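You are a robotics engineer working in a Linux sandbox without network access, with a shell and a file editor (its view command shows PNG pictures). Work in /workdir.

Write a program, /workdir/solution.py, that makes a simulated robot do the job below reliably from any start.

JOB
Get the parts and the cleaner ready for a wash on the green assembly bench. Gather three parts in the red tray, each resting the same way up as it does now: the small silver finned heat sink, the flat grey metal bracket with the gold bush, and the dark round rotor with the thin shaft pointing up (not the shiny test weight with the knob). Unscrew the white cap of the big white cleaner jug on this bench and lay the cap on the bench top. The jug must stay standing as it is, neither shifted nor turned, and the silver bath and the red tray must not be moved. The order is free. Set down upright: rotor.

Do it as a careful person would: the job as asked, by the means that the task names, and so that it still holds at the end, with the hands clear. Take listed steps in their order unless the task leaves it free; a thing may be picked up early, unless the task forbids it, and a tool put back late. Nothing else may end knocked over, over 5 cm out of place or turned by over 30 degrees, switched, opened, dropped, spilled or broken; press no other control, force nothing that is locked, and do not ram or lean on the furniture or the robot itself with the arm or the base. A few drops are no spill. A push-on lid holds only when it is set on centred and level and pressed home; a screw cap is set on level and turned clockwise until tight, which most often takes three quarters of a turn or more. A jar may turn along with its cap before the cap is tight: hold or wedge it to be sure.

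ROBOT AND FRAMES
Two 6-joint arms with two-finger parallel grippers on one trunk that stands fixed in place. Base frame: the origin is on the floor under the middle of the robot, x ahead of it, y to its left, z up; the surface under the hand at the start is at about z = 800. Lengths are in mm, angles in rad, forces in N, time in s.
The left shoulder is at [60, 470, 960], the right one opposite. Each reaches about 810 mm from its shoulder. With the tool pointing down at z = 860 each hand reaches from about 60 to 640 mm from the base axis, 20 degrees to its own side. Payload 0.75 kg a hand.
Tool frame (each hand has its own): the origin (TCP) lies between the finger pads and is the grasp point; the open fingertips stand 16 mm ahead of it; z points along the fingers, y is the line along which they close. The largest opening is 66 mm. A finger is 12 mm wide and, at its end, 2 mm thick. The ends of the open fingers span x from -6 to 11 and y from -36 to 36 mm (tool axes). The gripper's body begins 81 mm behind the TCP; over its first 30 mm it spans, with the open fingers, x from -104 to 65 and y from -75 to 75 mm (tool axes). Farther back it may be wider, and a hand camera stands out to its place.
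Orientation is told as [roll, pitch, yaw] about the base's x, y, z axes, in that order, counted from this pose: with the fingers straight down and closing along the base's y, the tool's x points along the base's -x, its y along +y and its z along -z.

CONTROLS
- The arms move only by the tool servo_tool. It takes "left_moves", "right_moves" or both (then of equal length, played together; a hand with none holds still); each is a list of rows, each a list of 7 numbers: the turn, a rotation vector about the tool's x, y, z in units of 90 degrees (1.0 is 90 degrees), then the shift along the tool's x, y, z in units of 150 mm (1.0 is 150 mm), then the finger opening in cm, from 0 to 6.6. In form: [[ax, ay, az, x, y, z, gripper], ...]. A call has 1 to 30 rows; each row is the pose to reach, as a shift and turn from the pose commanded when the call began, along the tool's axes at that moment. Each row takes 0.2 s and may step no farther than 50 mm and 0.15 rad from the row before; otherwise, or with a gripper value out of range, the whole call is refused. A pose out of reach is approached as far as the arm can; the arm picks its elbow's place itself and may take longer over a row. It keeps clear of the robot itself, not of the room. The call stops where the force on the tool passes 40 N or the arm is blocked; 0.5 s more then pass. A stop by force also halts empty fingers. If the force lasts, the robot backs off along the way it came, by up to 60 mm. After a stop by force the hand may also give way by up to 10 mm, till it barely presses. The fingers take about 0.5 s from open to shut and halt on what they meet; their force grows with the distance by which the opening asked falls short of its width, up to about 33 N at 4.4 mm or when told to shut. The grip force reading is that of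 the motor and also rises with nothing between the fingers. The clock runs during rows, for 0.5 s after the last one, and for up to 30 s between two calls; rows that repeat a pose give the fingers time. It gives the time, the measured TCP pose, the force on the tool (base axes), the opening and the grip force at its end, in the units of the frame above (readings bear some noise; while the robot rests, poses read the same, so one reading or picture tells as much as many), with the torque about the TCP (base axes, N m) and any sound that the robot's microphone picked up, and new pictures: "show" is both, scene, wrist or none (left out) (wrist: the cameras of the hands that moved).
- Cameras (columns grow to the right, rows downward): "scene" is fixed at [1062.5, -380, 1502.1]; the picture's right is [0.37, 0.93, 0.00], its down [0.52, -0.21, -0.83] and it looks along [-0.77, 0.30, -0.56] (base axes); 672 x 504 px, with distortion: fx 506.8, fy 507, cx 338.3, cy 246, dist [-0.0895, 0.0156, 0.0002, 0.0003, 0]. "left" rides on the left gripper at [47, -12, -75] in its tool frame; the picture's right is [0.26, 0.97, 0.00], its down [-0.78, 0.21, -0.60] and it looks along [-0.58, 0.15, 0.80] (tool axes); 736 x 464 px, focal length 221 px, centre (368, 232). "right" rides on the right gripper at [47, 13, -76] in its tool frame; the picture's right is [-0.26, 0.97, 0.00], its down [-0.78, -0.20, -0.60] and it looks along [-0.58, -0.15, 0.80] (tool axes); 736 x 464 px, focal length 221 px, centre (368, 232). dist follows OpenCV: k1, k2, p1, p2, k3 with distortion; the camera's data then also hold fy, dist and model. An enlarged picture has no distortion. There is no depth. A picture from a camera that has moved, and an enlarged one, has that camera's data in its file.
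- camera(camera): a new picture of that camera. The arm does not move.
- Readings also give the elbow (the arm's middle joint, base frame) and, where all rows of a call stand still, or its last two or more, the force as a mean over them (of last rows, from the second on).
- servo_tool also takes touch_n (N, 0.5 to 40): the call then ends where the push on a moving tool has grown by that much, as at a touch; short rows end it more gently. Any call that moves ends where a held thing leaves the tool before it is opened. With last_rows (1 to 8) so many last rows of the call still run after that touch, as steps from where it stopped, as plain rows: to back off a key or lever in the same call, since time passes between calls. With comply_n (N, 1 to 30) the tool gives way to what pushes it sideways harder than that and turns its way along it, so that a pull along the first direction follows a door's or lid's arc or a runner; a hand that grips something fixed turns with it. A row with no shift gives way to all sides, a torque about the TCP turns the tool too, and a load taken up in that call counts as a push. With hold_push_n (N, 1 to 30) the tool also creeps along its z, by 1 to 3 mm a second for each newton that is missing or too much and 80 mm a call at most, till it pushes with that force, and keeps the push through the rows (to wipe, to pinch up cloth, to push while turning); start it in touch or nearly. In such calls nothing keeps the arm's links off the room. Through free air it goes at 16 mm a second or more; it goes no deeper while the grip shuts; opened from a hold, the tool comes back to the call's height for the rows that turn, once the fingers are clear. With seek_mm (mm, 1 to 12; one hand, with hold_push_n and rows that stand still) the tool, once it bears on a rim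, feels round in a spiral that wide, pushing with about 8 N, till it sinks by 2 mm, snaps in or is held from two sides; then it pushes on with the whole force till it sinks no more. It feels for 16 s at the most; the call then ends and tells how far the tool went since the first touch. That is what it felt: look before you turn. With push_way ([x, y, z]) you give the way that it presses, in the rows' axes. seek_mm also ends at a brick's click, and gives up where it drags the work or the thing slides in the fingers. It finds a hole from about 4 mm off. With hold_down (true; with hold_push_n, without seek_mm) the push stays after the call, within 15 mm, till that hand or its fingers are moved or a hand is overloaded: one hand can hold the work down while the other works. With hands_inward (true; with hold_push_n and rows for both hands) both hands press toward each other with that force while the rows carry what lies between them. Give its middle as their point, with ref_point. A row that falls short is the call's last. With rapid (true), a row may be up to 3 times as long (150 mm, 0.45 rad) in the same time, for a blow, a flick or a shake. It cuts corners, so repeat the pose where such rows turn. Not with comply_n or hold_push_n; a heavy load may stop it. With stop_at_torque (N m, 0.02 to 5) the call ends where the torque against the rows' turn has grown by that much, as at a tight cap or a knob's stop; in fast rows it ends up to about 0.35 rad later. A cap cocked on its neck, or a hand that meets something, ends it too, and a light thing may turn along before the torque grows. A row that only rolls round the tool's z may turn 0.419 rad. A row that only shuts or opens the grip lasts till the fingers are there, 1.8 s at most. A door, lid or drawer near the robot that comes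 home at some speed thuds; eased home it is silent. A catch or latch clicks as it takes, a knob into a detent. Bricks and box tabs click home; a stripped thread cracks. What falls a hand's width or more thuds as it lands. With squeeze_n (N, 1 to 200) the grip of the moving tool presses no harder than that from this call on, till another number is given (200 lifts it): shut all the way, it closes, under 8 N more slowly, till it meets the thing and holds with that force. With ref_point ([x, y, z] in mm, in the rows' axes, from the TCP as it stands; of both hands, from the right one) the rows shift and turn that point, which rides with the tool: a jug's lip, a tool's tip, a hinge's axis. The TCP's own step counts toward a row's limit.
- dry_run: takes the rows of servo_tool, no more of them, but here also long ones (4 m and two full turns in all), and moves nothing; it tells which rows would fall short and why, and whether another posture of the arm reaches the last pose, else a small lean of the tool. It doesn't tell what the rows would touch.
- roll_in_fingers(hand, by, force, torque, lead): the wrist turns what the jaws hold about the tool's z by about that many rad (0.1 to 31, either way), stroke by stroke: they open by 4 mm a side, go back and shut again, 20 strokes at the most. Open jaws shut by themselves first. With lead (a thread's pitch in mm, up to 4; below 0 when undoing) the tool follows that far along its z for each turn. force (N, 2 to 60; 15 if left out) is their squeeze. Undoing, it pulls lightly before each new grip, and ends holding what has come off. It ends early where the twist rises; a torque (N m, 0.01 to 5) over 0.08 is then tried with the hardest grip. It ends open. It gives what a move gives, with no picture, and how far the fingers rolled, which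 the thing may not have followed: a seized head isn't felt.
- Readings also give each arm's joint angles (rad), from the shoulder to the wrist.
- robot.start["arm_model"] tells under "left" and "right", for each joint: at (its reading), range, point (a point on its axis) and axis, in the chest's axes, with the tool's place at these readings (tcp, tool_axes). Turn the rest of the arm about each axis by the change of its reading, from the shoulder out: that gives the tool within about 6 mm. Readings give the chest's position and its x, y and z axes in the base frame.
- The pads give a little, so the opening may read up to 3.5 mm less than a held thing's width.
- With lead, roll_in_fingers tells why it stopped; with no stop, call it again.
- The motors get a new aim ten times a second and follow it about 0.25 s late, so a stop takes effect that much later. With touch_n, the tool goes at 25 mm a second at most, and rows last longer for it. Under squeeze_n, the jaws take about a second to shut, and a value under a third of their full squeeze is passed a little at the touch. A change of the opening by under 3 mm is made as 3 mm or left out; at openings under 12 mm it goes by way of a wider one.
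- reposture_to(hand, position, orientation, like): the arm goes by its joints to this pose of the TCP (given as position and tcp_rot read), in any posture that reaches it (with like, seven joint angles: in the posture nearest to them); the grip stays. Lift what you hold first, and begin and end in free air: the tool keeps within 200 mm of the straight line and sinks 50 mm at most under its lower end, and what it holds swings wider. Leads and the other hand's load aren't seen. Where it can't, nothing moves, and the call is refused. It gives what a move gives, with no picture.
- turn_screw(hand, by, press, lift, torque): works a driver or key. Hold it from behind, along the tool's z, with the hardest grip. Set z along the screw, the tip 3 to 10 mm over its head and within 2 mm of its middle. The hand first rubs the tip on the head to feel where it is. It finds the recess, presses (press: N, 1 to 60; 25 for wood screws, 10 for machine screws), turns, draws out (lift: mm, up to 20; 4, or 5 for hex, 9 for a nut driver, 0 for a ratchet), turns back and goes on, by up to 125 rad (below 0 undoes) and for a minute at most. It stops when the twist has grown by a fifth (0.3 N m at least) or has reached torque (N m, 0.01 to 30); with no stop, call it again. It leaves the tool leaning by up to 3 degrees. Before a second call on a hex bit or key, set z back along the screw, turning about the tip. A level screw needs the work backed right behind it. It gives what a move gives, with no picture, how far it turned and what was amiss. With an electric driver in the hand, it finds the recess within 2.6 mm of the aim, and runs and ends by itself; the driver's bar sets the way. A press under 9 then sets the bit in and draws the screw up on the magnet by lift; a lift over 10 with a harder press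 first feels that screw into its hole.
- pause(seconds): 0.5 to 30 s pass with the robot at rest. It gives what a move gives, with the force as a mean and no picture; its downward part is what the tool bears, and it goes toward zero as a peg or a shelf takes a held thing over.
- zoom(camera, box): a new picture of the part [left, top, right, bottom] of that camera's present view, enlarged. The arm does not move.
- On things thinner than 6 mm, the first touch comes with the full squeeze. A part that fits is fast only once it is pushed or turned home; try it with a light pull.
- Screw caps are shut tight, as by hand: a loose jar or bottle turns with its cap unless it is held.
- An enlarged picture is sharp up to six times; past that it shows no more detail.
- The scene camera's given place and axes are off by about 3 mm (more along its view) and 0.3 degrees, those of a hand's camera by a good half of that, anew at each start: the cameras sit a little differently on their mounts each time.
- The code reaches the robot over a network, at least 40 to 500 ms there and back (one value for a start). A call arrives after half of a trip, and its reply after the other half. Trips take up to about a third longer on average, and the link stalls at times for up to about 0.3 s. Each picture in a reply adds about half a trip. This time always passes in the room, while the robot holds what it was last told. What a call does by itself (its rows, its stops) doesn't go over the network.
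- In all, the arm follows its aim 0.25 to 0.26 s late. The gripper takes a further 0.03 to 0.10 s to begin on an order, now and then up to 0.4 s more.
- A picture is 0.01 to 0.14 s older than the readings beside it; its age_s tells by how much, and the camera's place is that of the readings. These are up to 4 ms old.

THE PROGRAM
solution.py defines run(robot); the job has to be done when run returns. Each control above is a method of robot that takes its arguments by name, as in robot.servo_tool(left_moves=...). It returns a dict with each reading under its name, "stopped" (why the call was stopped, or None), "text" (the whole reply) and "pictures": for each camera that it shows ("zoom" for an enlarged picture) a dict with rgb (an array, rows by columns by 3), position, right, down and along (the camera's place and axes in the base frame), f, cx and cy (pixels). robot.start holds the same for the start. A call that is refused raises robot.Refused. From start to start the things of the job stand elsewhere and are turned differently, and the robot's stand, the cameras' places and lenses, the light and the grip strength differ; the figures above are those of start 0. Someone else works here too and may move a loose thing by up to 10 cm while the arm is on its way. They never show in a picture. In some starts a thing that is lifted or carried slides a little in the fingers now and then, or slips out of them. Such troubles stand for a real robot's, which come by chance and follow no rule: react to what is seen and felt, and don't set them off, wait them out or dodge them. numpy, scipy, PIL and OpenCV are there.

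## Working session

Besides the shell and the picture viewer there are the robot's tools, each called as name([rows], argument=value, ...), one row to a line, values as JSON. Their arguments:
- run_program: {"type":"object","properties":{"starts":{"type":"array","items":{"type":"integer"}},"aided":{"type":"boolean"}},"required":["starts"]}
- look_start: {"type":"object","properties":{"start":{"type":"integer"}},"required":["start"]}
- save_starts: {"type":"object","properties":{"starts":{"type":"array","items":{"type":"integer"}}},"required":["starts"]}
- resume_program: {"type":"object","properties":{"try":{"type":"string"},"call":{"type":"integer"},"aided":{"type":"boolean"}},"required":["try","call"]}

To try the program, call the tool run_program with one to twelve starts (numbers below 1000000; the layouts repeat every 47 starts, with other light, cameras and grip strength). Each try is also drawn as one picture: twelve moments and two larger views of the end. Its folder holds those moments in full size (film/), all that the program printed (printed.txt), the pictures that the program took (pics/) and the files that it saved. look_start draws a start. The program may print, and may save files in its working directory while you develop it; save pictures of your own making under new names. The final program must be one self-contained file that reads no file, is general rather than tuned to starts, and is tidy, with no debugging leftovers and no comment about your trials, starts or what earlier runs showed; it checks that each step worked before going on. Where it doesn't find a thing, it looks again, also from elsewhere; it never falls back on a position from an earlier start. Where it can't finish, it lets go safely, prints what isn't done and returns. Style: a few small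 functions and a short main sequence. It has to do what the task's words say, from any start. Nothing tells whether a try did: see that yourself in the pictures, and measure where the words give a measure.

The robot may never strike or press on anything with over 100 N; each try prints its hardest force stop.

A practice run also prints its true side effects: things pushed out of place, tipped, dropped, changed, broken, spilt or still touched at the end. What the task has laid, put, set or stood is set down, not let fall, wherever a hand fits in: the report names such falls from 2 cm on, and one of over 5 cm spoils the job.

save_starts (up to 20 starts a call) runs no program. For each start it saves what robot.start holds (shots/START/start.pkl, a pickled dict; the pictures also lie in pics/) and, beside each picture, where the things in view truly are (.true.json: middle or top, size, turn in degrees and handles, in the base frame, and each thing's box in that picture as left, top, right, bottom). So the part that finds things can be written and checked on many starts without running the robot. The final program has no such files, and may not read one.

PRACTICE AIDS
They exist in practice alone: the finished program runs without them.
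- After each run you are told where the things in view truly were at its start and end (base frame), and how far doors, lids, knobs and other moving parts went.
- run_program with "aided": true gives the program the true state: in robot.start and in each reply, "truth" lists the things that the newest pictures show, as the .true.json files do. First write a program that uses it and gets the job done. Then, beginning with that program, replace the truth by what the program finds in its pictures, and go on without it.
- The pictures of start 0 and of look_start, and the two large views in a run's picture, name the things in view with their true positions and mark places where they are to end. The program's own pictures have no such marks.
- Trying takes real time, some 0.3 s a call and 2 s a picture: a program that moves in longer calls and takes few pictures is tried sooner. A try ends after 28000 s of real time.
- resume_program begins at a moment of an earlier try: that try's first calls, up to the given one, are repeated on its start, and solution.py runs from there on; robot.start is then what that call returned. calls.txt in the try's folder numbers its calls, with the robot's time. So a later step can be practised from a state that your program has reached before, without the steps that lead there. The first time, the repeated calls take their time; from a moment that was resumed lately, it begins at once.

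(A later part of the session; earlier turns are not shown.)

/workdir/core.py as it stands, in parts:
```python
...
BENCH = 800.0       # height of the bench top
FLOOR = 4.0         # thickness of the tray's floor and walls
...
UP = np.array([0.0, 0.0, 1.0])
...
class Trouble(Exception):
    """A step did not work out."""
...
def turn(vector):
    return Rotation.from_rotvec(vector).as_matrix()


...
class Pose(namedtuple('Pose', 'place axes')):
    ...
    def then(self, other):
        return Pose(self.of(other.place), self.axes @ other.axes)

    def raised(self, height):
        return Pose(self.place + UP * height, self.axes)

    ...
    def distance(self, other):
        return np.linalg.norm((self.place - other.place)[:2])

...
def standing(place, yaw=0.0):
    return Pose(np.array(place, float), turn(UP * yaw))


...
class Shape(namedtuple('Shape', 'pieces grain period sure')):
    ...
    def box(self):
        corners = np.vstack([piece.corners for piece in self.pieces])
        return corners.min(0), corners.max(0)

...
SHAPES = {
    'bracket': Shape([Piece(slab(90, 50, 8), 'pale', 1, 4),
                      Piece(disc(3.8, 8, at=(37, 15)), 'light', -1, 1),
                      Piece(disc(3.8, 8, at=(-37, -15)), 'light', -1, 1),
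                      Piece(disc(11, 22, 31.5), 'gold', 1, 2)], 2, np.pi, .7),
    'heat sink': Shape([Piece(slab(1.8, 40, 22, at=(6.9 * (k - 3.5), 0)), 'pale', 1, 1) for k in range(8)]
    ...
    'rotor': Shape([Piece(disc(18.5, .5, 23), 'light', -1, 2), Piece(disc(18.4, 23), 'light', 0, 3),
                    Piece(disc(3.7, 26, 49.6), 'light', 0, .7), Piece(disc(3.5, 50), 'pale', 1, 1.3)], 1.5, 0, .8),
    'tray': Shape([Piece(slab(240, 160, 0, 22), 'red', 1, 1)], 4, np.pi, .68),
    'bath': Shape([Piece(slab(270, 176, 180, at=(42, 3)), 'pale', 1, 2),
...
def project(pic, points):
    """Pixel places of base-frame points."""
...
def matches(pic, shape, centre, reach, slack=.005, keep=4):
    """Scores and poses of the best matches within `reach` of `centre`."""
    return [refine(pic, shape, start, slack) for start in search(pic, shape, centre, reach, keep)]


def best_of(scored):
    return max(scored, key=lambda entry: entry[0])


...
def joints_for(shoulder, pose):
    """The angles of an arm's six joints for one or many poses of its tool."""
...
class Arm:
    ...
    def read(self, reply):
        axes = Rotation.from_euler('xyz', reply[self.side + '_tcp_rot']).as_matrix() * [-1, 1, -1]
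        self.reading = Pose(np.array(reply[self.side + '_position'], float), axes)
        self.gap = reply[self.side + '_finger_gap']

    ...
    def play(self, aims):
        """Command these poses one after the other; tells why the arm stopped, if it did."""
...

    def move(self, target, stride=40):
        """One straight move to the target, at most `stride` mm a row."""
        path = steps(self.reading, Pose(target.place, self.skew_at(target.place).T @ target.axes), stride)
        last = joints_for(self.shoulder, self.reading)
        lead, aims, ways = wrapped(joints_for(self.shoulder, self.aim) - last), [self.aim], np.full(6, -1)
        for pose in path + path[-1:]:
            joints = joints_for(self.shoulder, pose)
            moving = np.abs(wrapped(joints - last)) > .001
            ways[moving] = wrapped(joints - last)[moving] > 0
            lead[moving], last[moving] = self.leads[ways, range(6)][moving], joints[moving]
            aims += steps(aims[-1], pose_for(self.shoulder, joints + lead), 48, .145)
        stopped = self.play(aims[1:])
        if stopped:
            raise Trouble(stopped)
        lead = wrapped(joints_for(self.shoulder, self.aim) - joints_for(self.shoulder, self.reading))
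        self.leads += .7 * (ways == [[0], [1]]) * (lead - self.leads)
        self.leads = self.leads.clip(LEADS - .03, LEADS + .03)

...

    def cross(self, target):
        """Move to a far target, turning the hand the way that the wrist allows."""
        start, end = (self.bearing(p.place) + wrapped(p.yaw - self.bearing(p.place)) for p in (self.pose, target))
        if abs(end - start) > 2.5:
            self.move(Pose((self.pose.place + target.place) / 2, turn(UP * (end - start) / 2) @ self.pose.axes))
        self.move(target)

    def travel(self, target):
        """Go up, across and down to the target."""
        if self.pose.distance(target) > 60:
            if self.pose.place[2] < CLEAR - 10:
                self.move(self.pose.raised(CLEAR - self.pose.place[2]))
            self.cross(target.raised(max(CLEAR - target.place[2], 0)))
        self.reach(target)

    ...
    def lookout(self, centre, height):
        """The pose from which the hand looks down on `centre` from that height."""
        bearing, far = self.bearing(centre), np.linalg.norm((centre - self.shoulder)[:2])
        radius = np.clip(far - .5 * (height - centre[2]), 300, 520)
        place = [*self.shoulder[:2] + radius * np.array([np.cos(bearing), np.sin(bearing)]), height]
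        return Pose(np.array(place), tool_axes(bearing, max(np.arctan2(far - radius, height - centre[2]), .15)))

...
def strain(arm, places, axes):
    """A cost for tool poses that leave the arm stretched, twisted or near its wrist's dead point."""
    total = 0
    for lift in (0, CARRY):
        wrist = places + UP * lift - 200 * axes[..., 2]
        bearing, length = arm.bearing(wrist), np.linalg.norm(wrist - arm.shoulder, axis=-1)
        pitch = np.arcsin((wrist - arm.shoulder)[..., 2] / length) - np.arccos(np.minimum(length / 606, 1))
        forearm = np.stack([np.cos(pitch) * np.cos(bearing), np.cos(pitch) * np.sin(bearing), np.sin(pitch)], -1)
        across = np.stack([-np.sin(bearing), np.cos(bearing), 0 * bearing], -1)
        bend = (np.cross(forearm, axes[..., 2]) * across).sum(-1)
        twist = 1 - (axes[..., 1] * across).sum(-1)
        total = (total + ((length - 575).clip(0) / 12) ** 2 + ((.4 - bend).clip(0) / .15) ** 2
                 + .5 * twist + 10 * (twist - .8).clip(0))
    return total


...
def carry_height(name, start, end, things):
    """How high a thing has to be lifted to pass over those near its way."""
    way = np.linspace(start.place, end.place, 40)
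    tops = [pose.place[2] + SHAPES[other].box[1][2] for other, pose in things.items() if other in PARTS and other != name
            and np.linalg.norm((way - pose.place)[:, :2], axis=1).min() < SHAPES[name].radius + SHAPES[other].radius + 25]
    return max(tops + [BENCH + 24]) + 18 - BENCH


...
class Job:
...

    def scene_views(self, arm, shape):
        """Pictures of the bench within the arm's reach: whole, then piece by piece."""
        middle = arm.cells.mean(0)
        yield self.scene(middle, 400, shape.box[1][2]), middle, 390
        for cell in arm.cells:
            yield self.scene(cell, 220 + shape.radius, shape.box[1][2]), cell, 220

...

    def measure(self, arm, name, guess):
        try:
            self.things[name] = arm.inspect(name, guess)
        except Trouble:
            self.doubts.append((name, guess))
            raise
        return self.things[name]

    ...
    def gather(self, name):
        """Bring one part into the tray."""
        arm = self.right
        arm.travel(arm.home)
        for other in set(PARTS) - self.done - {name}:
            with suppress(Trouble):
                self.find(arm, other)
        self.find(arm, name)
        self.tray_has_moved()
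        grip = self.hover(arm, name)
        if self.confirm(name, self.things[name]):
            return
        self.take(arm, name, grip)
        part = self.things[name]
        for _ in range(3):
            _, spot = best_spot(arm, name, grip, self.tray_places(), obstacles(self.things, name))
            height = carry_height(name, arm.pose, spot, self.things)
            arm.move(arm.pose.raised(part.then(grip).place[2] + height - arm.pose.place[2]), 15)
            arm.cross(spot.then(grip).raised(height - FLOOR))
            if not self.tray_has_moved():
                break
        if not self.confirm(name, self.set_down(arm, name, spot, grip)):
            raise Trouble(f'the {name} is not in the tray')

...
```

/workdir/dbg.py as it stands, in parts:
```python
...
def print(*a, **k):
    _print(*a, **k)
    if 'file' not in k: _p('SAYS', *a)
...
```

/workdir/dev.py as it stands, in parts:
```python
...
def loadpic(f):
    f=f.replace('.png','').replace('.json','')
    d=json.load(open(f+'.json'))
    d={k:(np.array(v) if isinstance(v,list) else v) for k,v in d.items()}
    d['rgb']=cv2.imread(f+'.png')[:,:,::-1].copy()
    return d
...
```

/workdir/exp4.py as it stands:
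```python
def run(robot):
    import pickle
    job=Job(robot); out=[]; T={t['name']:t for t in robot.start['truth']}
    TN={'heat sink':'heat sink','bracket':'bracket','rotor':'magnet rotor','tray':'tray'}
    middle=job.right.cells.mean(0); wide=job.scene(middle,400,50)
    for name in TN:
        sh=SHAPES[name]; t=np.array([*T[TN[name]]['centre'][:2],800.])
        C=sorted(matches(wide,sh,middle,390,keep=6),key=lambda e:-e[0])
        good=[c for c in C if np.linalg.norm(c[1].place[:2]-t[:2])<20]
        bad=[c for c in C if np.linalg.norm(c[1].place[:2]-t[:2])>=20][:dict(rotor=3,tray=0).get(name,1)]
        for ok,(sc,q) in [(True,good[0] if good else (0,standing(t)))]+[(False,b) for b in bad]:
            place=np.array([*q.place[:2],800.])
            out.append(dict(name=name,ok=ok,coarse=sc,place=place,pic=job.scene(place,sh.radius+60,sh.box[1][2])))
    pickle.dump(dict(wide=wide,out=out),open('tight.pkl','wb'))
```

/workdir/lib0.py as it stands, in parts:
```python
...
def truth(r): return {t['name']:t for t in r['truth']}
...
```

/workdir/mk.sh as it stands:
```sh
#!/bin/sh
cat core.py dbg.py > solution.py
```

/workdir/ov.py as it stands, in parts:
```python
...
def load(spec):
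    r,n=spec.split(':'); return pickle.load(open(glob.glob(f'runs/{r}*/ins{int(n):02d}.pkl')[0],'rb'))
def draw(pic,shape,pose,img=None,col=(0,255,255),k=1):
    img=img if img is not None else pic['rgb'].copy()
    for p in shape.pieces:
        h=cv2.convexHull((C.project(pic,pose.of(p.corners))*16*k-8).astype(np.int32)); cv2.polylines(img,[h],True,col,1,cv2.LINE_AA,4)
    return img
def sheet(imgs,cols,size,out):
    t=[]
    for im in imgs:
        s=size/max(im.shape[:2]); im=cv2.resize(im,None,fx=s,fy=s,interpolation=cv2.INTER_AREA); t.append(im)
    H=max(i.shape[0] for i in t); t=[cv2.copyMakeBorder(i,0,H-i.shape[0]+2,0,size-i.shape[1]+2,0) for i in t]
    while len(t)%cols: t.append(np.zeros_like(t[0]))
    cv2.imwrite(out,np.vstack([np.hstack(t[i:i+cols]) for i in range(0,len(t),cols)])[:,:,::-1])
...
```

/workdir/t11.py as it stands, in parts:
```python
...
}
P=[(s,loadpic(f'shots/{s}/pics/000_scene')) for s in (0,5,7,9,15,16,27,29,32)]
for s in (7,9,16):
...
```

```bash
cd /workdir; sed -n 283,348p core.py
```

```text
        trust = np.sqrt(40 * weights / weights.sum()) * (fit.max(1) > .2)

        def errors(x):
            miss = ((project(pic, changed(x).of(points)) - targets) * normals).sum(1)
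            return np.append(np.arctan(miss / (reach / 3)) * trust, x / give)
        change = least_squares(errors, change, method='lm', x_scale=[1, 1, 1, .02, .02, .02], max_nfev=40).x
    *_, fit, weights = edges(pic, planes, shape, changed(change), np.array([-1, 0, 1]) * max(.5, .4 * scale), half)
    fit = fit.max(1)
    return np.nansum(fit * weights) / max(weights[~np.isnan(fit)].sum(), .6 * weights.sum()), changed(change)


def matches(pic, shape, centre, reach, slack=.005, keep=4):
    """Scores and poses of the best matches within `reach` of `centre`."""
    return [refine(pic, shape, start, slack) for start in search(pic, shape, centre, reach, keep)]


def best_of(scored):
    return max(scored, key=lambda entry: entry[0])


# ---------------------------------------------------------------- arms

def joints_for(shoulder, pose):
    """The angles of an arm's six joints for one or many poses of its tool."""
    wrist = pose.place - HAND * pose.axes[..., 2] - shoulder
    length = np.linalg.norm(wrist, axis=-1)
    swing, rise = np.arctan2(wrist[..., 1], wrist[..., 0]), np.arcsin(wrist[..., 2] / length)
    fold = np.arccos(np.minimum(length / (2 * LINK), .985))
    forearm = Rotation.from_euler('ZY', np.stack([swing, fold - rise], -1))
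    hand = (forearm.inv() * Rotation.from_matrix(pose.axes @ TOOL_ALONG_X.T)).as_euler('XYX')
    return np.concatenate([np.stack([swing, -fold - rise, 2 * fold], -1), hand], -1)


def pose_for(shoulder, joints):
    upper = Rotation.from_euler('ZY', joints[:2]).as_matrix()
    forearm = upper @ turn([0, joints[2], 0])
    hand = forearm @ Rotation.from_euler('XYX', joints[3:]).as_matrix()
    return Pose(shoulder + (LINK * (upper + forearm) + HAND * hand)[:, 0], hand @ TOOL_ALONG_X)


def wrapped(angle, period=2 * np.pi):
    return (angle + period / 2) % period - period / 2


def steps(start, end, stride, twist=.13):
    """Poses along the straight way from one pose to another, evenly spaced."""
    shift, spin = end.place - start.place, spin_between(start.axes, end.axes)
    count = int(max(np.linalg.norm(shift) / stride, np.linalg.norm(spin) / twist)) + 1
    return [Pose(start.place + shift * k / count, turn(spin * k / count) @ start.axes) for k in range(1, count + 1)]


class Arm:
    """One arm. Each joint trails its command by its friction, so commands lead by as much as was last seen."""

    def __init__(self, robot, side):
        self.robot, self.side = robot, side
        self.shoulder = robot.start['chest position'] + np.array([60, 470 if side == 'left' else -470, 0])
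        self.cells = np.array([[self.shoulder[0] + x, self.shoulder[1] / 2 + y, BENCH]
                               for x in (280, 620) for y in (-170, 170)])   # the bench in its reach, in four pieces
        self.opening = OPEN
        self.skew = np.eye(3)       # how the hand is turned from its reading; this goes round with the shoulder
        self.leads = LEADS.copy()
        self.read(robot.start)
        self.aim, self.home, self.camera = self.reading, self.reading, robot.start['pictures'][side]

    def read(self, reply):
```

```bash
cd /workdir; cat > t12.py <<'E'
import glob,pickle,numpy as np,time
import core as C, ov, dev
imgs=[]
for f in sorted(glob.glob('runs/020_start*/tight.pkl')):
    s=int(f.split('start')[1].split('/')[0]); D=pickle.load(open(f,'rb')); T=dev.truth(s)
    line={}
    for o in D['out']:
        sh=C.SHAPES[o['name']]
        sc,pose=C.best_of(C.matches(o['pic'],sh,o['place'],15,keep=2))
        near=min(T.values(),key=lambda t:np.linalg.norm(np.array(t['centre'][:2])-o['place'][:2]))
        line.setdefault(o['name'],[]).append(f"{'T' if o['ok'] else 'f'}{o['coarse']:.2f}>{sc:.2f}"+('' if o['ok'] else f"({near['name'][:10]})"))
        if o['name']=='rotor':
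            im=ov.draw(o['pic'],sh,pose); import cv2; cv2.putText(im,f"{s} {o['ok']} {sc:.2f}",(5,45),0,1.6,(255,255,0),3); imgs.append(im)
    print(s,' | '.join(k[:4]+' '+' '.join(v) for k,v in line.items()))
ov.sheet(imgs,8,200,'v/a.png')
E
python t12.py
```

```text
Traceback (most recent call last):
  File "/workdir/t12.py", line 10, in <module>
    near=min(T.values(),key=lambda t:np.linalg.norm(np.array(t['centre'][:2])-o['place'][:2]))
  File "/workdir/t12.py", line 10, in <lambda>
    near=min(T.values(),key=lambda t:np.linalg.norm(np.array(t['centre'][:2])-o['place'][:2]))
                                                             ~^^^^^^^^^^
KeyError: 'centre'
```

```bash
cd /workdir; sed -i "s/near=min(T.values(),/near=min([t for t in T.values() if 'centre' in t],/" t12.py; python t12.py
```

```text
1 heat T0.81>0.81 f0.51>0.64(heat sink) | brac T0.91>0.88 f0.46>0.30(magnet rot) | roto T0.84>0.82 f0.70>0.53(heat sink) f0.60>0.52(bracket) f0.59>0.53(bracket) | tray T0.75>0.75
14 heat T0.73>0.63 f0.41>0.29(magnet rot) | brac T0.87>0.88 f0.47>0.36(tray) | roto T0.87>0.84 f0.58>0.37(magnet rot) f0.56>0.43(magnet rot) f0.53>0.42(magnet rot) | tray T0.90>0.89
15 heat T0.91>0.88 f0.75>0.88(heat sink) | brac T0.88>0.88 f0.46>0.33(tray) | roto T0.78>0.75 f0.60>0.44(bracket) f0.58>0.44(magnet rot) f0.55>0.43(magnet rot) | tray T0.95>0.95
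16 heat T0.86>0.84 f0.41>0.25(tray) | brac T0.94>0.90 f0.49>0.30(magnet rot) | roto T0.75>0.77 f0.70>0.40(bracket) f0.66>0.46(heat sink) f0.64>0.37(bracket) | tray T0.95>0.95
22 heat T0.85>0.83 f0.40>0.27(bracket) | brac T0.92>0.91 f0.49>0.31(tray) | roto T0.87>0.81 f0.60>0.40(heat sink) f0.53>0.33(bracket) f0.52>0.34(bracket) | tray T0.94>0.93
27 heat T0.90>0.86 f0.47>0.28(tray) | brac T0.91>0.90 f0.46>0.41(tray) | roto T0.79>0.79 f0.66>0.51(heat sink) f0.66>0.46(heat sink) f0.64>0.47(heat sink) | tray T0.94>0.94
32 heat T0.89>0.84 f0.46>0.26(tray) | brac T0.88>0.89 f0.56>0.37(magnet rot) | roto T0.85>0.82 f0.66>0.46(magnet rot) f0.61>0.54(magnet rot) f0.58>0.51(heat sink) | tray T0.95>0.95
8 heat T0.85>0.81 f0.43>0.60(heat sink) | brac T0.91>0.88 f0.48>0.34(magnet rot) | roto T0.86>0.81 f0.66>0.51(bracket) f0.64>0.46(heat sink) f0.63>0.44(bracket) | tray T0.60>0.62
9 heat T0.94>0.90 | brac T0.95>0.93 f0.52>0.33(tray) | roto T0.68>0.69 f0.61>0.45(heat sink) f0.53>0.42(heat sink) f0.52>0.37(tray) | tray T0.95>0.95
```

View /workdir/v/a.png

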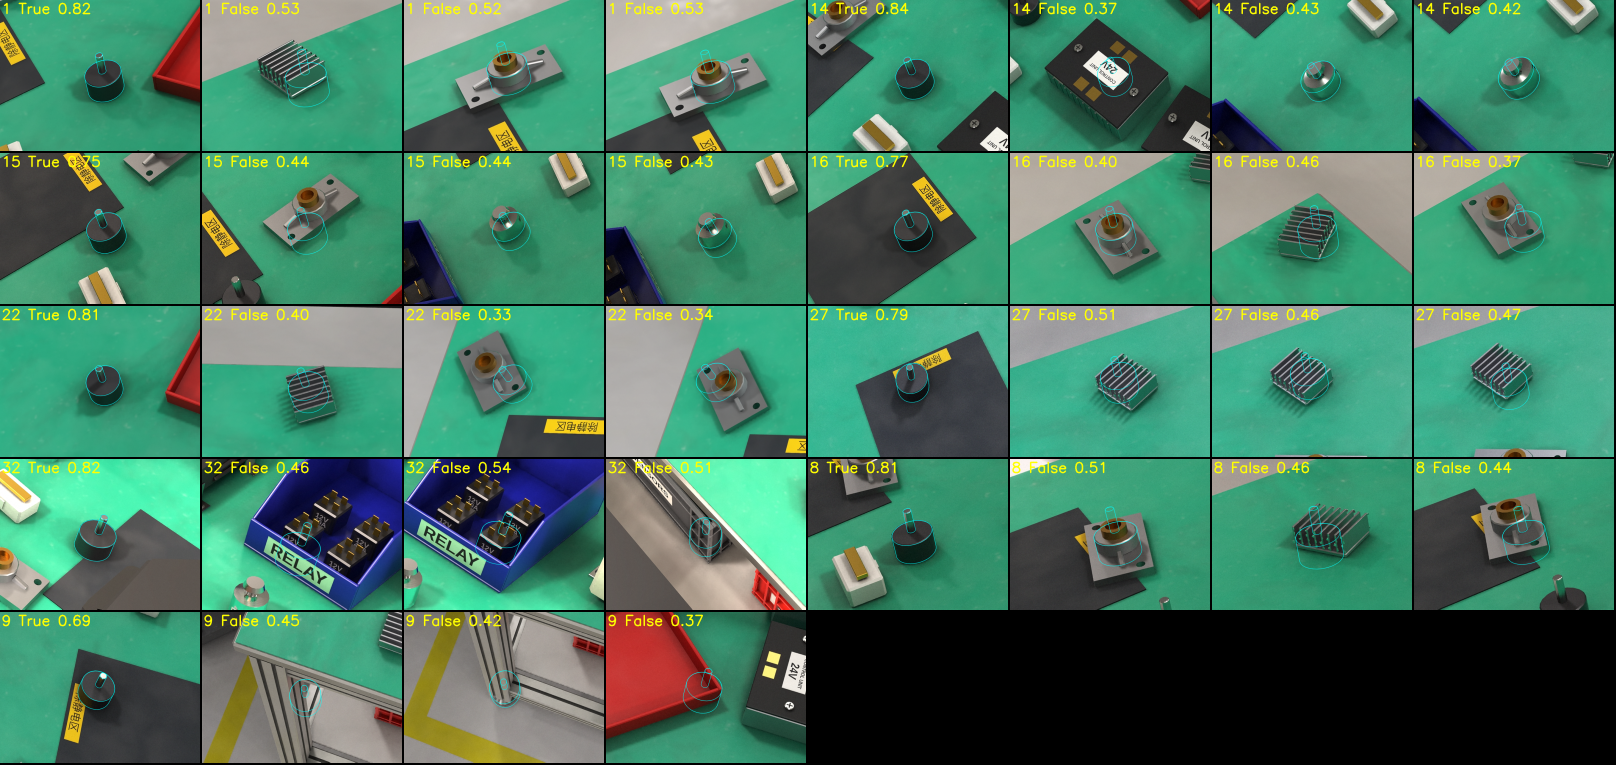

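```bash
cd /workdir; grep -n "TEXT" runs/018_start9/log.txt | cut -c1-330; echo; grep -B4 -A3 "TEXT.*force" runs/018_start9/log.txt | sed -e 's/  */ /g' | cut -c1-220 | tail -30
```

```text
116:[130 190s]    TEXT right joints allow a turn about the tool's z of: [2.618, -3.491] / stops so far: 1, the hardest at 40 N / stopped in row 2 (right hand): the force on the tool passed its limit at 40 N (the readings are from after the stop); the commanded pose is now the measured one

[126 184s] move r [ 578. -319.5 868.9] err [-1.4 -0.9 -8.5] [-0.2 1.4 0. ] F [ 0. 0. -10.] g 39.1 q [ 0.1 0.7 1.3 0.7 1.2 -1.8] 
[127 187s] move r [558. 35.7 878.3] err [ 1.2 -0.2 -8.6] [-1.2 0.4 0.4] F [-21. -27. -0.] g 39.1 q [ 0.9 1.1 0.6 -0.3 0.9 0.4] 
[128 187s] TRAY [0.88] False
[129 188s] move r [558. 35.7 856.3] err [ 0.2 -1. -3.7] [-0.7 0.7 -0.2] F [20. 23. -2.] g 39.1 q [ 0.9 1.1 0.6 -0.3 0.8 0.4] 
[130 190s] TEXT right joints allow a turn about the tool's z of: [2.618, -3.491] / stops so far: 1, the hardest at 40 N / stopped in row 2 (right hand): the force on the tool passed its limit at 40 N (the readings are fr
[130 190s] move r [558. 35.7 856.3] err [ -0.6 -2.1 -11.7] [-0.6 0.8 -0.4] F [-12. -13. -2.] g 39.1 q [ 0.9 1.1 0.6 -0.3 0.8 0.4] stopped in row 2 (right hand): the force on the tool passed its limit at 40 N (the reading
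[130 190s] SAYS gather: stopped in row 2 (right hand): the force on the tool passed its limit at 40 N (the readings are from after the stop); the commanded pose is now the measured one
[131 191s] move r [557.4 33.6 819. ] err [ 0.1 1.7 12.7] [ 1.3 -0.7 -0.2] F [1. 0. 5.] g 39.1 q [ 0.9 1.1 0.7 -0.3 0.7 0.5] 
```

```bash
cd /workdir; grep -n "TEXT" runs/018_start7/log.txt | cut -c1-330;  grep -B14 -A6 "TEXT.*leave\|TEXT.*left the\|TEXT.*slip" runs/018_start7/log.txt | sed -e 's/  */ /g' | cut -c1-220 | tail -40
```

```text
133:[140 175s]    TEXT right joints allow a turn about the tool's z of: [4.189, -1.745] / stopped in row 6 (right hand): the held thing left the tool; the commanded pose is now the measured one
[128 156s] FIND rotor [0.73, 0.43, 0.57, 0.74, 0.39] [ 726.4 -333.2 800. ] 0 true [731.0, -336.0, 825.0] -173.0 tilt 0
[129 156s] TRAY [0.94] False
[129 156s] GRIP rotor angle 30 lean 0.66
[130 162s] move r [ 700.4 -348.3 940. ] err [-0.9 4. -3.7] [ 0.8 0.4 -0.2] F [-22. -4. -0.] g 66.0 q [ 0.1 0.7 1.1 0.3 0.7 -0.5] 
[131 164s] move r [ 700.4 -348.3 888.1] err [-2.1 1.9 -2.9] [0.2 0.7 0. ] F [5. 1. 6.] g 66.0 q [ 0.1 0.8 1.1 0.3 0.6 -0.6] 
[132 164s] INSPECT 11 rotor [0.66, 0.57, 0.66, 0.67, 0.66] [ 716.8 -334.4 798.5] 0 guess [ 726.4 -333.2 800. ] 0 true [731.0, -336.0, 825.0] -173.0 tilt 0 skew [0.7 5.9 2.3]
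[133 165s] move r [ 698.4 -345.1 842.7] err [ 0.3 -0.7 -0.5] [-0.1 0.1 -0.3] F [5. 1. 5.] g 66.0 q [ 0.1 0.8 1.3 0.5 0.4 -0.8] 
[134 165s] INSPECT 12 rotor [0.62, 0.63, 0.63, 0.63, 0.63] [ 718.8 -330.4 796.9] 0 guess [ 716.8 -334.4 798.5] 0 true [731.0, -336.0, 825.0] -173.0 tilt 0 skew [1.4 4.2 2.3]
[135 168s] move r [ 716.3 -331.8 822.5] err [-0.1 -1.8 1.4] [ 0.1 -0. -0.1] F [-22. -4. 3.] g 66.0 q [ 0.1 0.9 1.1 0.4 0.5 -0.7] 
[136 168s] grip 56 -> 55.9 [ 716.3 -333.7 824. ] F [-23. -3. 4.]
[137 169s] move r [ 716.3 -331.8 817.5] err [1. 0.9 1.1] [ 0.1 -0. 0.5] F [-20. -3. 5.] g 55.9 q [ 0.2 0.9 1.1 0.4 0.5 -0.7] 
[138 171s] grip 0 -> 36.9 [ 719.8 -331.4 819.7] F [-7. -1. 4.]
[138 171s] CARRY 57
[139 173s] move r [ 719.8 -331.4 874.1] err [ 1.5 2. -0.2] [-0.1 0.4 0.4] F [ -1. -0. -11.] g 36.9 q [ 0.2 0.8 1.1 0.4 0.6 -0.6] 
[140 175s] TEXT right joints allow a turn about the tool's z of: [4.189, -1.745] / stopped in row 6 (right hand): the held thing left the tool; the commanded pose is now the measured one
[140 175s] move r [479.5 -24.8 876.6] err [ 121.1 -148.1 7.5] [ 0.8 -1.5 -36.5] F [4. 2. 0.] g 0.0 q [ 0.4 0.7 1.3 0.7 0.7 -1.3] stopped in row 6 (right hand): the held thing left the tool; the commanded pose is now the 
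[140 175s] SAYS gather: stopped in row 6 (right hand): the held thing left the tool; the commanded pose is now the measured one
[141 176s] grip 14 -> 14.0 [ 600.6 -173. 884. ] F [5. 1. 1.]
[142 178s] move r [ 600.6 -173. 939. ] err [ 1.3 -0.5 14.3] [ 0.7 -1.7 -0.7] F [ 0. 1. -8.] g 14.0 q [ 0.4 0.6 1.3 0.6 0.8 -1.2] 
[143 179s] grip 66 -> 65.5 [ 601.6 -174.5 956.2] F [-3. -0. -8.]
[144 182s] move r [ 300.8 -470.3 1158.3] err [-9.6 -1.8 7.3] [ 0.8 -2. -0.7] F [ 3. 2. -7.] g 65.5 q [ 0. -0.4 1.6 -0. 1.8 0.1] 
```

```bash
cd /workdir; cat > t13.py <<'E'
import sys,numpy as np,cv2,dev,ov,core as C
imgs=[]
for s in map(int,sys.argv[1:]):
    p=dev.loadpic(f'shots/{s}/pics/000_scene'); T=dev.truth(s)
    xs,ys=np.meshgrid(np.arange(900,100,-2.),np.arange(250,-750,-2.),indexing='ij')
    px=C.project(p,np.dstack([xs,ys,0*xs+810])).astype(np.float32)
    im=cv2.remap(p['rgb'],px-.5,None,cv2.INTER_LINEAR)
    uv=lambda c:(int((250-c[1])/2),int((900-c[0])/2))
    for n in ['heat sink','bracket','magnet rotor']:
        cv2.line(im,uv(T[n]['centre']),uv(T['tray']['centre']),(255,255,0),1)
    cv2.putText(im,str(s),(5,25),0,.9,(255,0,0),2); imgs.append(im)
ov.sheet(imgs,5,380,'v/a.png')
E
python t13.py 0 1 2 3 4 5 6 7 8 9 10 11 12 13 14 15 16 17 18 19
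```

```text
(no output)
```

View /workdir/v/a.png

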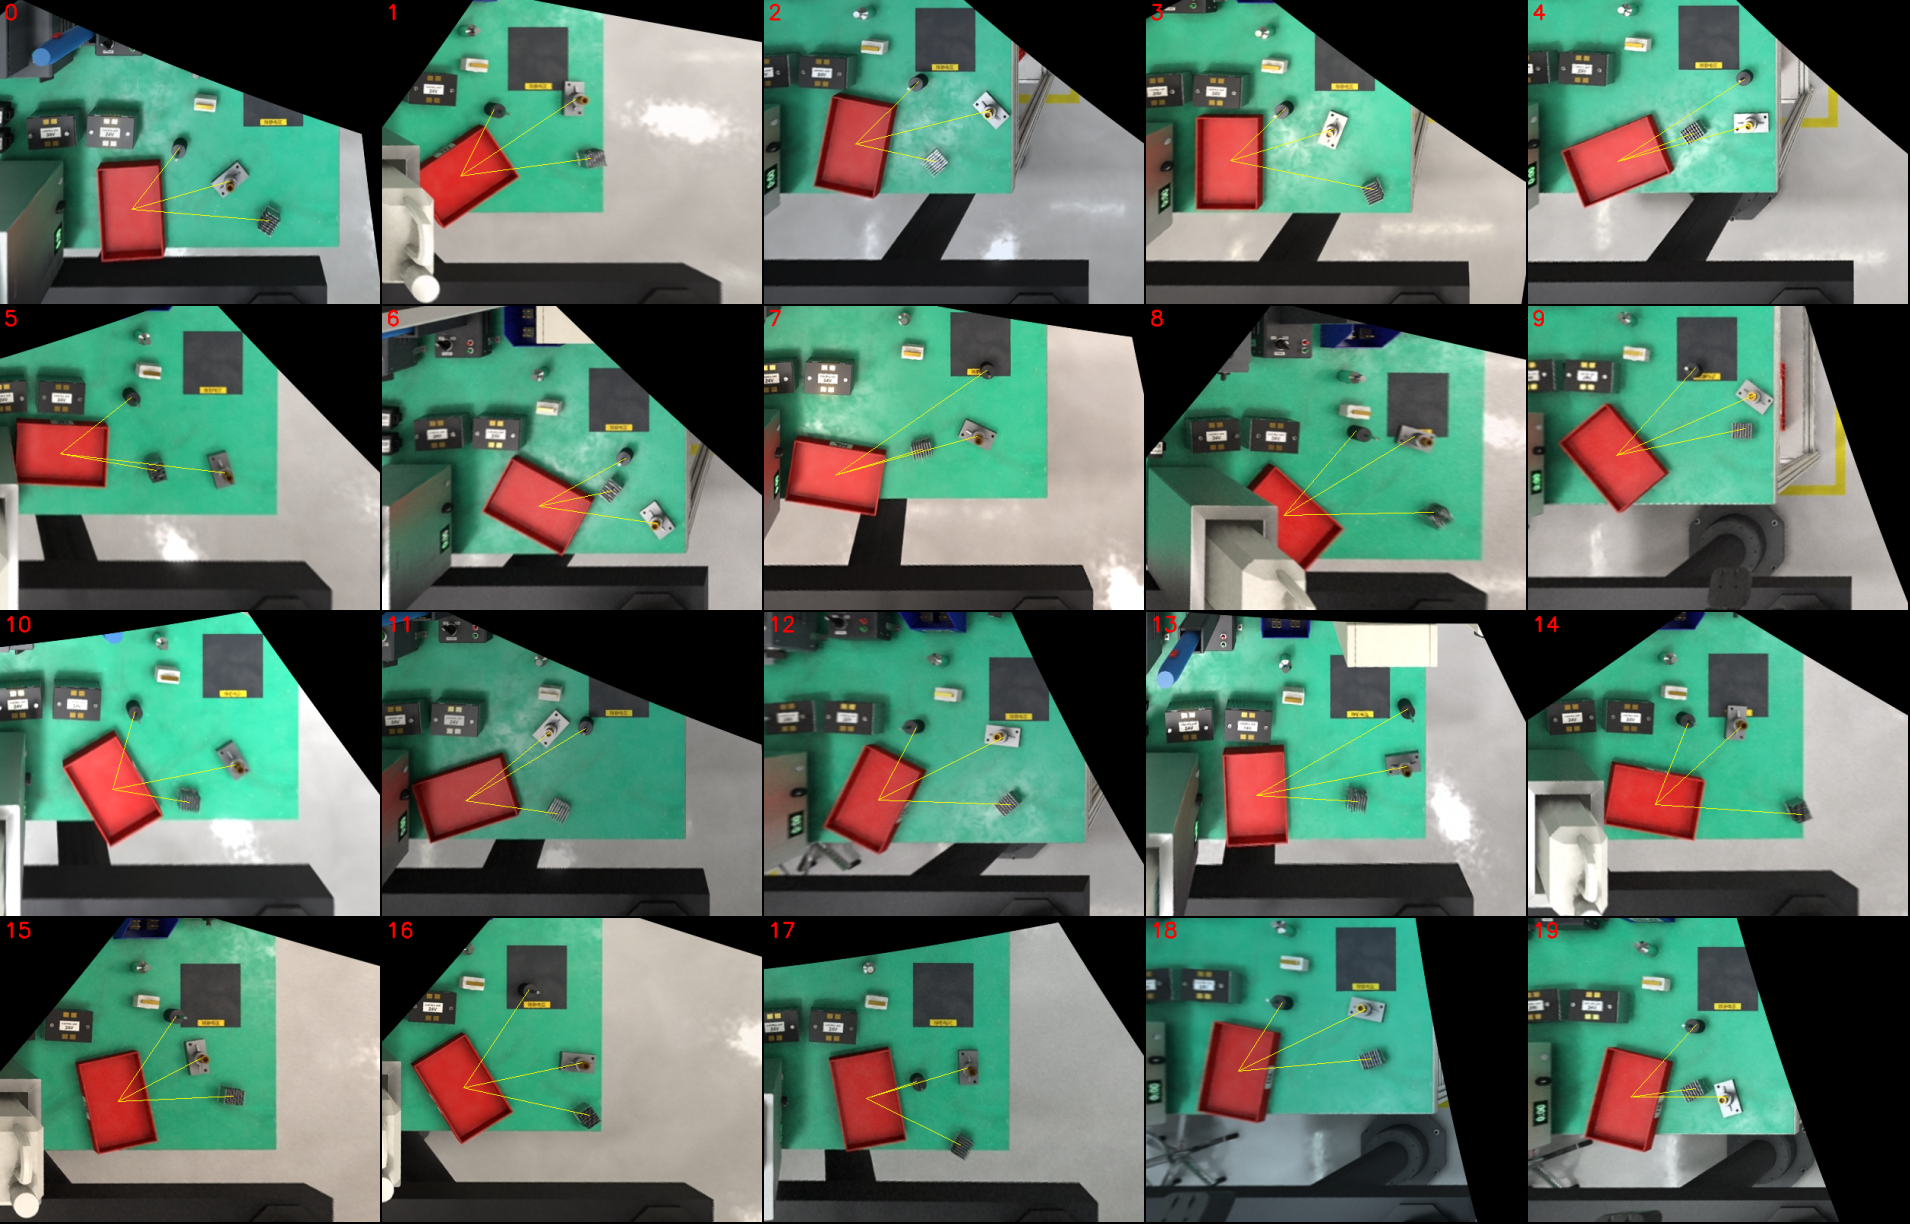

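```bash
cd /workdir; ls runs/018_start7 runs/018_start7/film; grep "true" runs/018_start7/log.txt | tail -8 | cut -c1-200
```

```text
runs/018_start7:
calls.txt
film
film.png
ins01.pkl
ins02.pkl
ins03.pkl
ins04.pkl
ins05.pkl
ins06.pkl
ins07.pkl
ins08.pkl
ins09.pkl
ins10.pkl
ins11.pkl
ins12.pkl
ins13.pkl
ins14.pkl
ins15.pkl
ins16.pkl
ins17.pkl
ins18.pkl
ins19.pkl
ins20.pkl
ins21.pkl
ins22.pkl
ins23.pkl
ins24.pkl
ins25.pkl
ins26.pkl
ins27.pkl
ins28.pkl
log.txt
pics
printed.txt
solution.py

runs/018_start7/film:
00_0s.png
01_16s.png
02_39s.png
03_57s.png
04_84s.png
05_104s.png
06_137s.png
07_164s.png
08_204s.png
09_243s.png
10_304s.png
11_348s.png
[249 284s] INSPECT 24 bracket [0.92] [444.8  26.6 809. ] 43 guess [445.3  26.7 807.1] 43 true [452.0, 21.0, 815.0] -137.0 tilt 0 skew [2.6 1.1 2. ]
[250 284s] INSPECT 25 heat sink [0.88] [448.6 119.7 786.1] 74 guess [440.8 121.5 800.6] 74 true [450.0, 117.0, 815.0] -107.0 tilt 0 skew [0.8 3.6 2. ]
[274 304s] FIND rotor [0.61, 0.47, 0.49, 0.48, 0.49, 0.38, 0.52, 0.55, 0.44, 0.6, 0.44, 0.49, 0.5, 0.5] the rotor was not found true [670.0, -242.0, 818.0] 176.0 tilt 90
[280 313s] FIND tray [0.95] [450.9  63.8 800. ] 81 true [455.0, 62.0, 811.0] 81.0 tilt 0
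[283 317s] INSPECT 26 tray [0.94] [451.6  63.8 800.9] 81 guess [450.9  63.8 800. ] 81 true [455.0, 62.0, 811.0] 81.0 tilt 0 skew [1.4 1.7 2. ]
[284 317s] INSPECT 27 bracket [0.92] [444.8  26.3 809. ] 43 guess [445.3  26.7 807.1] 43 true [452.0, 21.0, 815.0] -137.0 tilt 0 skew [2.5 1.1 2. ]
[285 317s] INSPECT 28 heat sink [0.88] [448.4 119.3 785.4] 74 guess [440.8 121.5 800.6] 74 true [450.0, 117.0, 815.0] -107.0 tilt 0 skew [0.8 3.7 2. ]
[309 338s] FIND rotor [0.57, 0.39, 0.45, 0.47, 0.46, 0.35, 0.55, 0.52, 0.5, 0.57, 0.42, 0.49, 0.47, 0.48] the rotor was not found true [670.0, -242.0, 818.0] 176.0 tilt 90
```

```bash
cd /workdir; cp core.py core_v2.py; python - <<'E'
s=open('core.py').read()
a=s.index("    def scene_views(self, arm, shape):"); b=s.index("    def measure(self, arm, name, guess):")
s=s[:a]+'''    def scene_views(self, arm):
        """Views of the bench within the arm's reach: whole, then piece by piece."""
        yield self.scene, arm.cells.mean(0), 390
        for cell in arm.cells:
            yield self.scene, cell, 220

    def hand_views(self, arm):
        """The same from the hand, and then from the scene camera with the arm standing elsewhere."""
        for cell in arm.cells:
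            arm.travel(arm.lookout(cell, 1190))
            yield arm.look, cell, 220
        yield from self.scene_views(arm)

    def sightings(self, name, views):
        """The likely matches in these views, each scored in an enlarged picture of its own."""
        shape = SHAPES[name]
        for look, centre, reach in views:
            pic = look(centre, reach + shape.radius / 2, shape.box[1][2])
            for score, pose in ranked(matches(pic, shape, centre, reach, keep=6))[:2]:
                if score > shape.sure - .25:
                    place = np.append(pose.place[:2], BENCH)
                    pic = look(place, shape.radius + 60, shape.box[1][2])
                    score, pose = ranked(matches(pic, shape, place, 20))[0]
                    score -= .15 * sum(other == name and pose.distance(seen) < 25 for other, seen in self.doubts)
                    yield score, pose, pic

    def find(self, arm, name):
        shape, found = SHAPES[name], []
        for views in (self.scene_views, self.hand_views):
            for sighting in self.sightings(name, views(arm)):
                found = ranked(found + [sighting])
                if sighting[0] > shape.sure:
                    break
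            if found and found[0][0] > shape.sure - .17:
                _, pose, self.pictures[name] = found[0]
                self.things[name] = standing([*pose.place[:2], BENCH], pose.yaw)
                return self.things[name]
        raise Trouble(f'the {name} was not found')

'''+s[b:]
s=s.replace('''def best_of(scored):
    return max(scored, key=lambda entry: entry[0])
''','''def ranked(scored):
    return sorted(scored, key=lambda entry: -entry[0])


def best_of(scored):
    return ranked(scored)[0]
''')
s=s.replace("1.5, 0, .8),\n    'tray'","1.5, 0, .76),\n    'tray'")
s=s.replace('''    def move(self, target, stride=40):
        """One straight move to the target, at most `stride` mm a row."""''','''    def move(self, target, stride=40, tries=3):
        """One straight move to the target, at most `stride` mm a row.

        On a stretched arm mere friction can read as a force that stops it, so such a move is taken up again."""''')
s=s.replace('''        stopped = self.play(aims[1:])
        if stopped:''','''        stopped = self.play(aims[1:])
        if stopped and 'force' in stopped and joints_for(self.shoulder, self.reading)[2] < .75 and tries > 1:
            return self.move(target, stride, tries - 1)
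        if stopped:''')
s=s.replace('''    def cross(self, target):''','''    def cross(self, target, stride=40):''')
s=s.replace('''            self.move(Pose((self.pose.place + target.place) / 2, turn(UP * (end - start) / 2) @ self.pose.axes))
        self.move(target)''','''            self.move(Pose((self.pose.place + target.place) / 2, turn(UP * (end - start) / 2) @ self.pose.axes), stride)
        self.move(target, stride)''')
s=s.replace("(length - 575)","(length - 565)")
s=s.replace("max(tops + [BENCH + 24]) + 18 - BENCH","max(tops + [BENCH + 24]) + 30 - BENCH")
s=s.replace('''            arm.move(arm.pose.raised(part.then(grip).place[2] + height - arm.pose.place[2]), 15)
            arm.cross(spot.then(grip).raised(height - FLOOR))''','''            arm.reach(arm.pose.raised(part.then(grip).place[2] + height - arm.pose.place[2]), 6, 15)
            arm.cross(spot.then(grip).raised(height - FLOOR), 25)''')
open('core.py','w').write(s)
E
./mk.sh; python -c "import solution" ; rm -f log.txt
```

```text
(no output)
```

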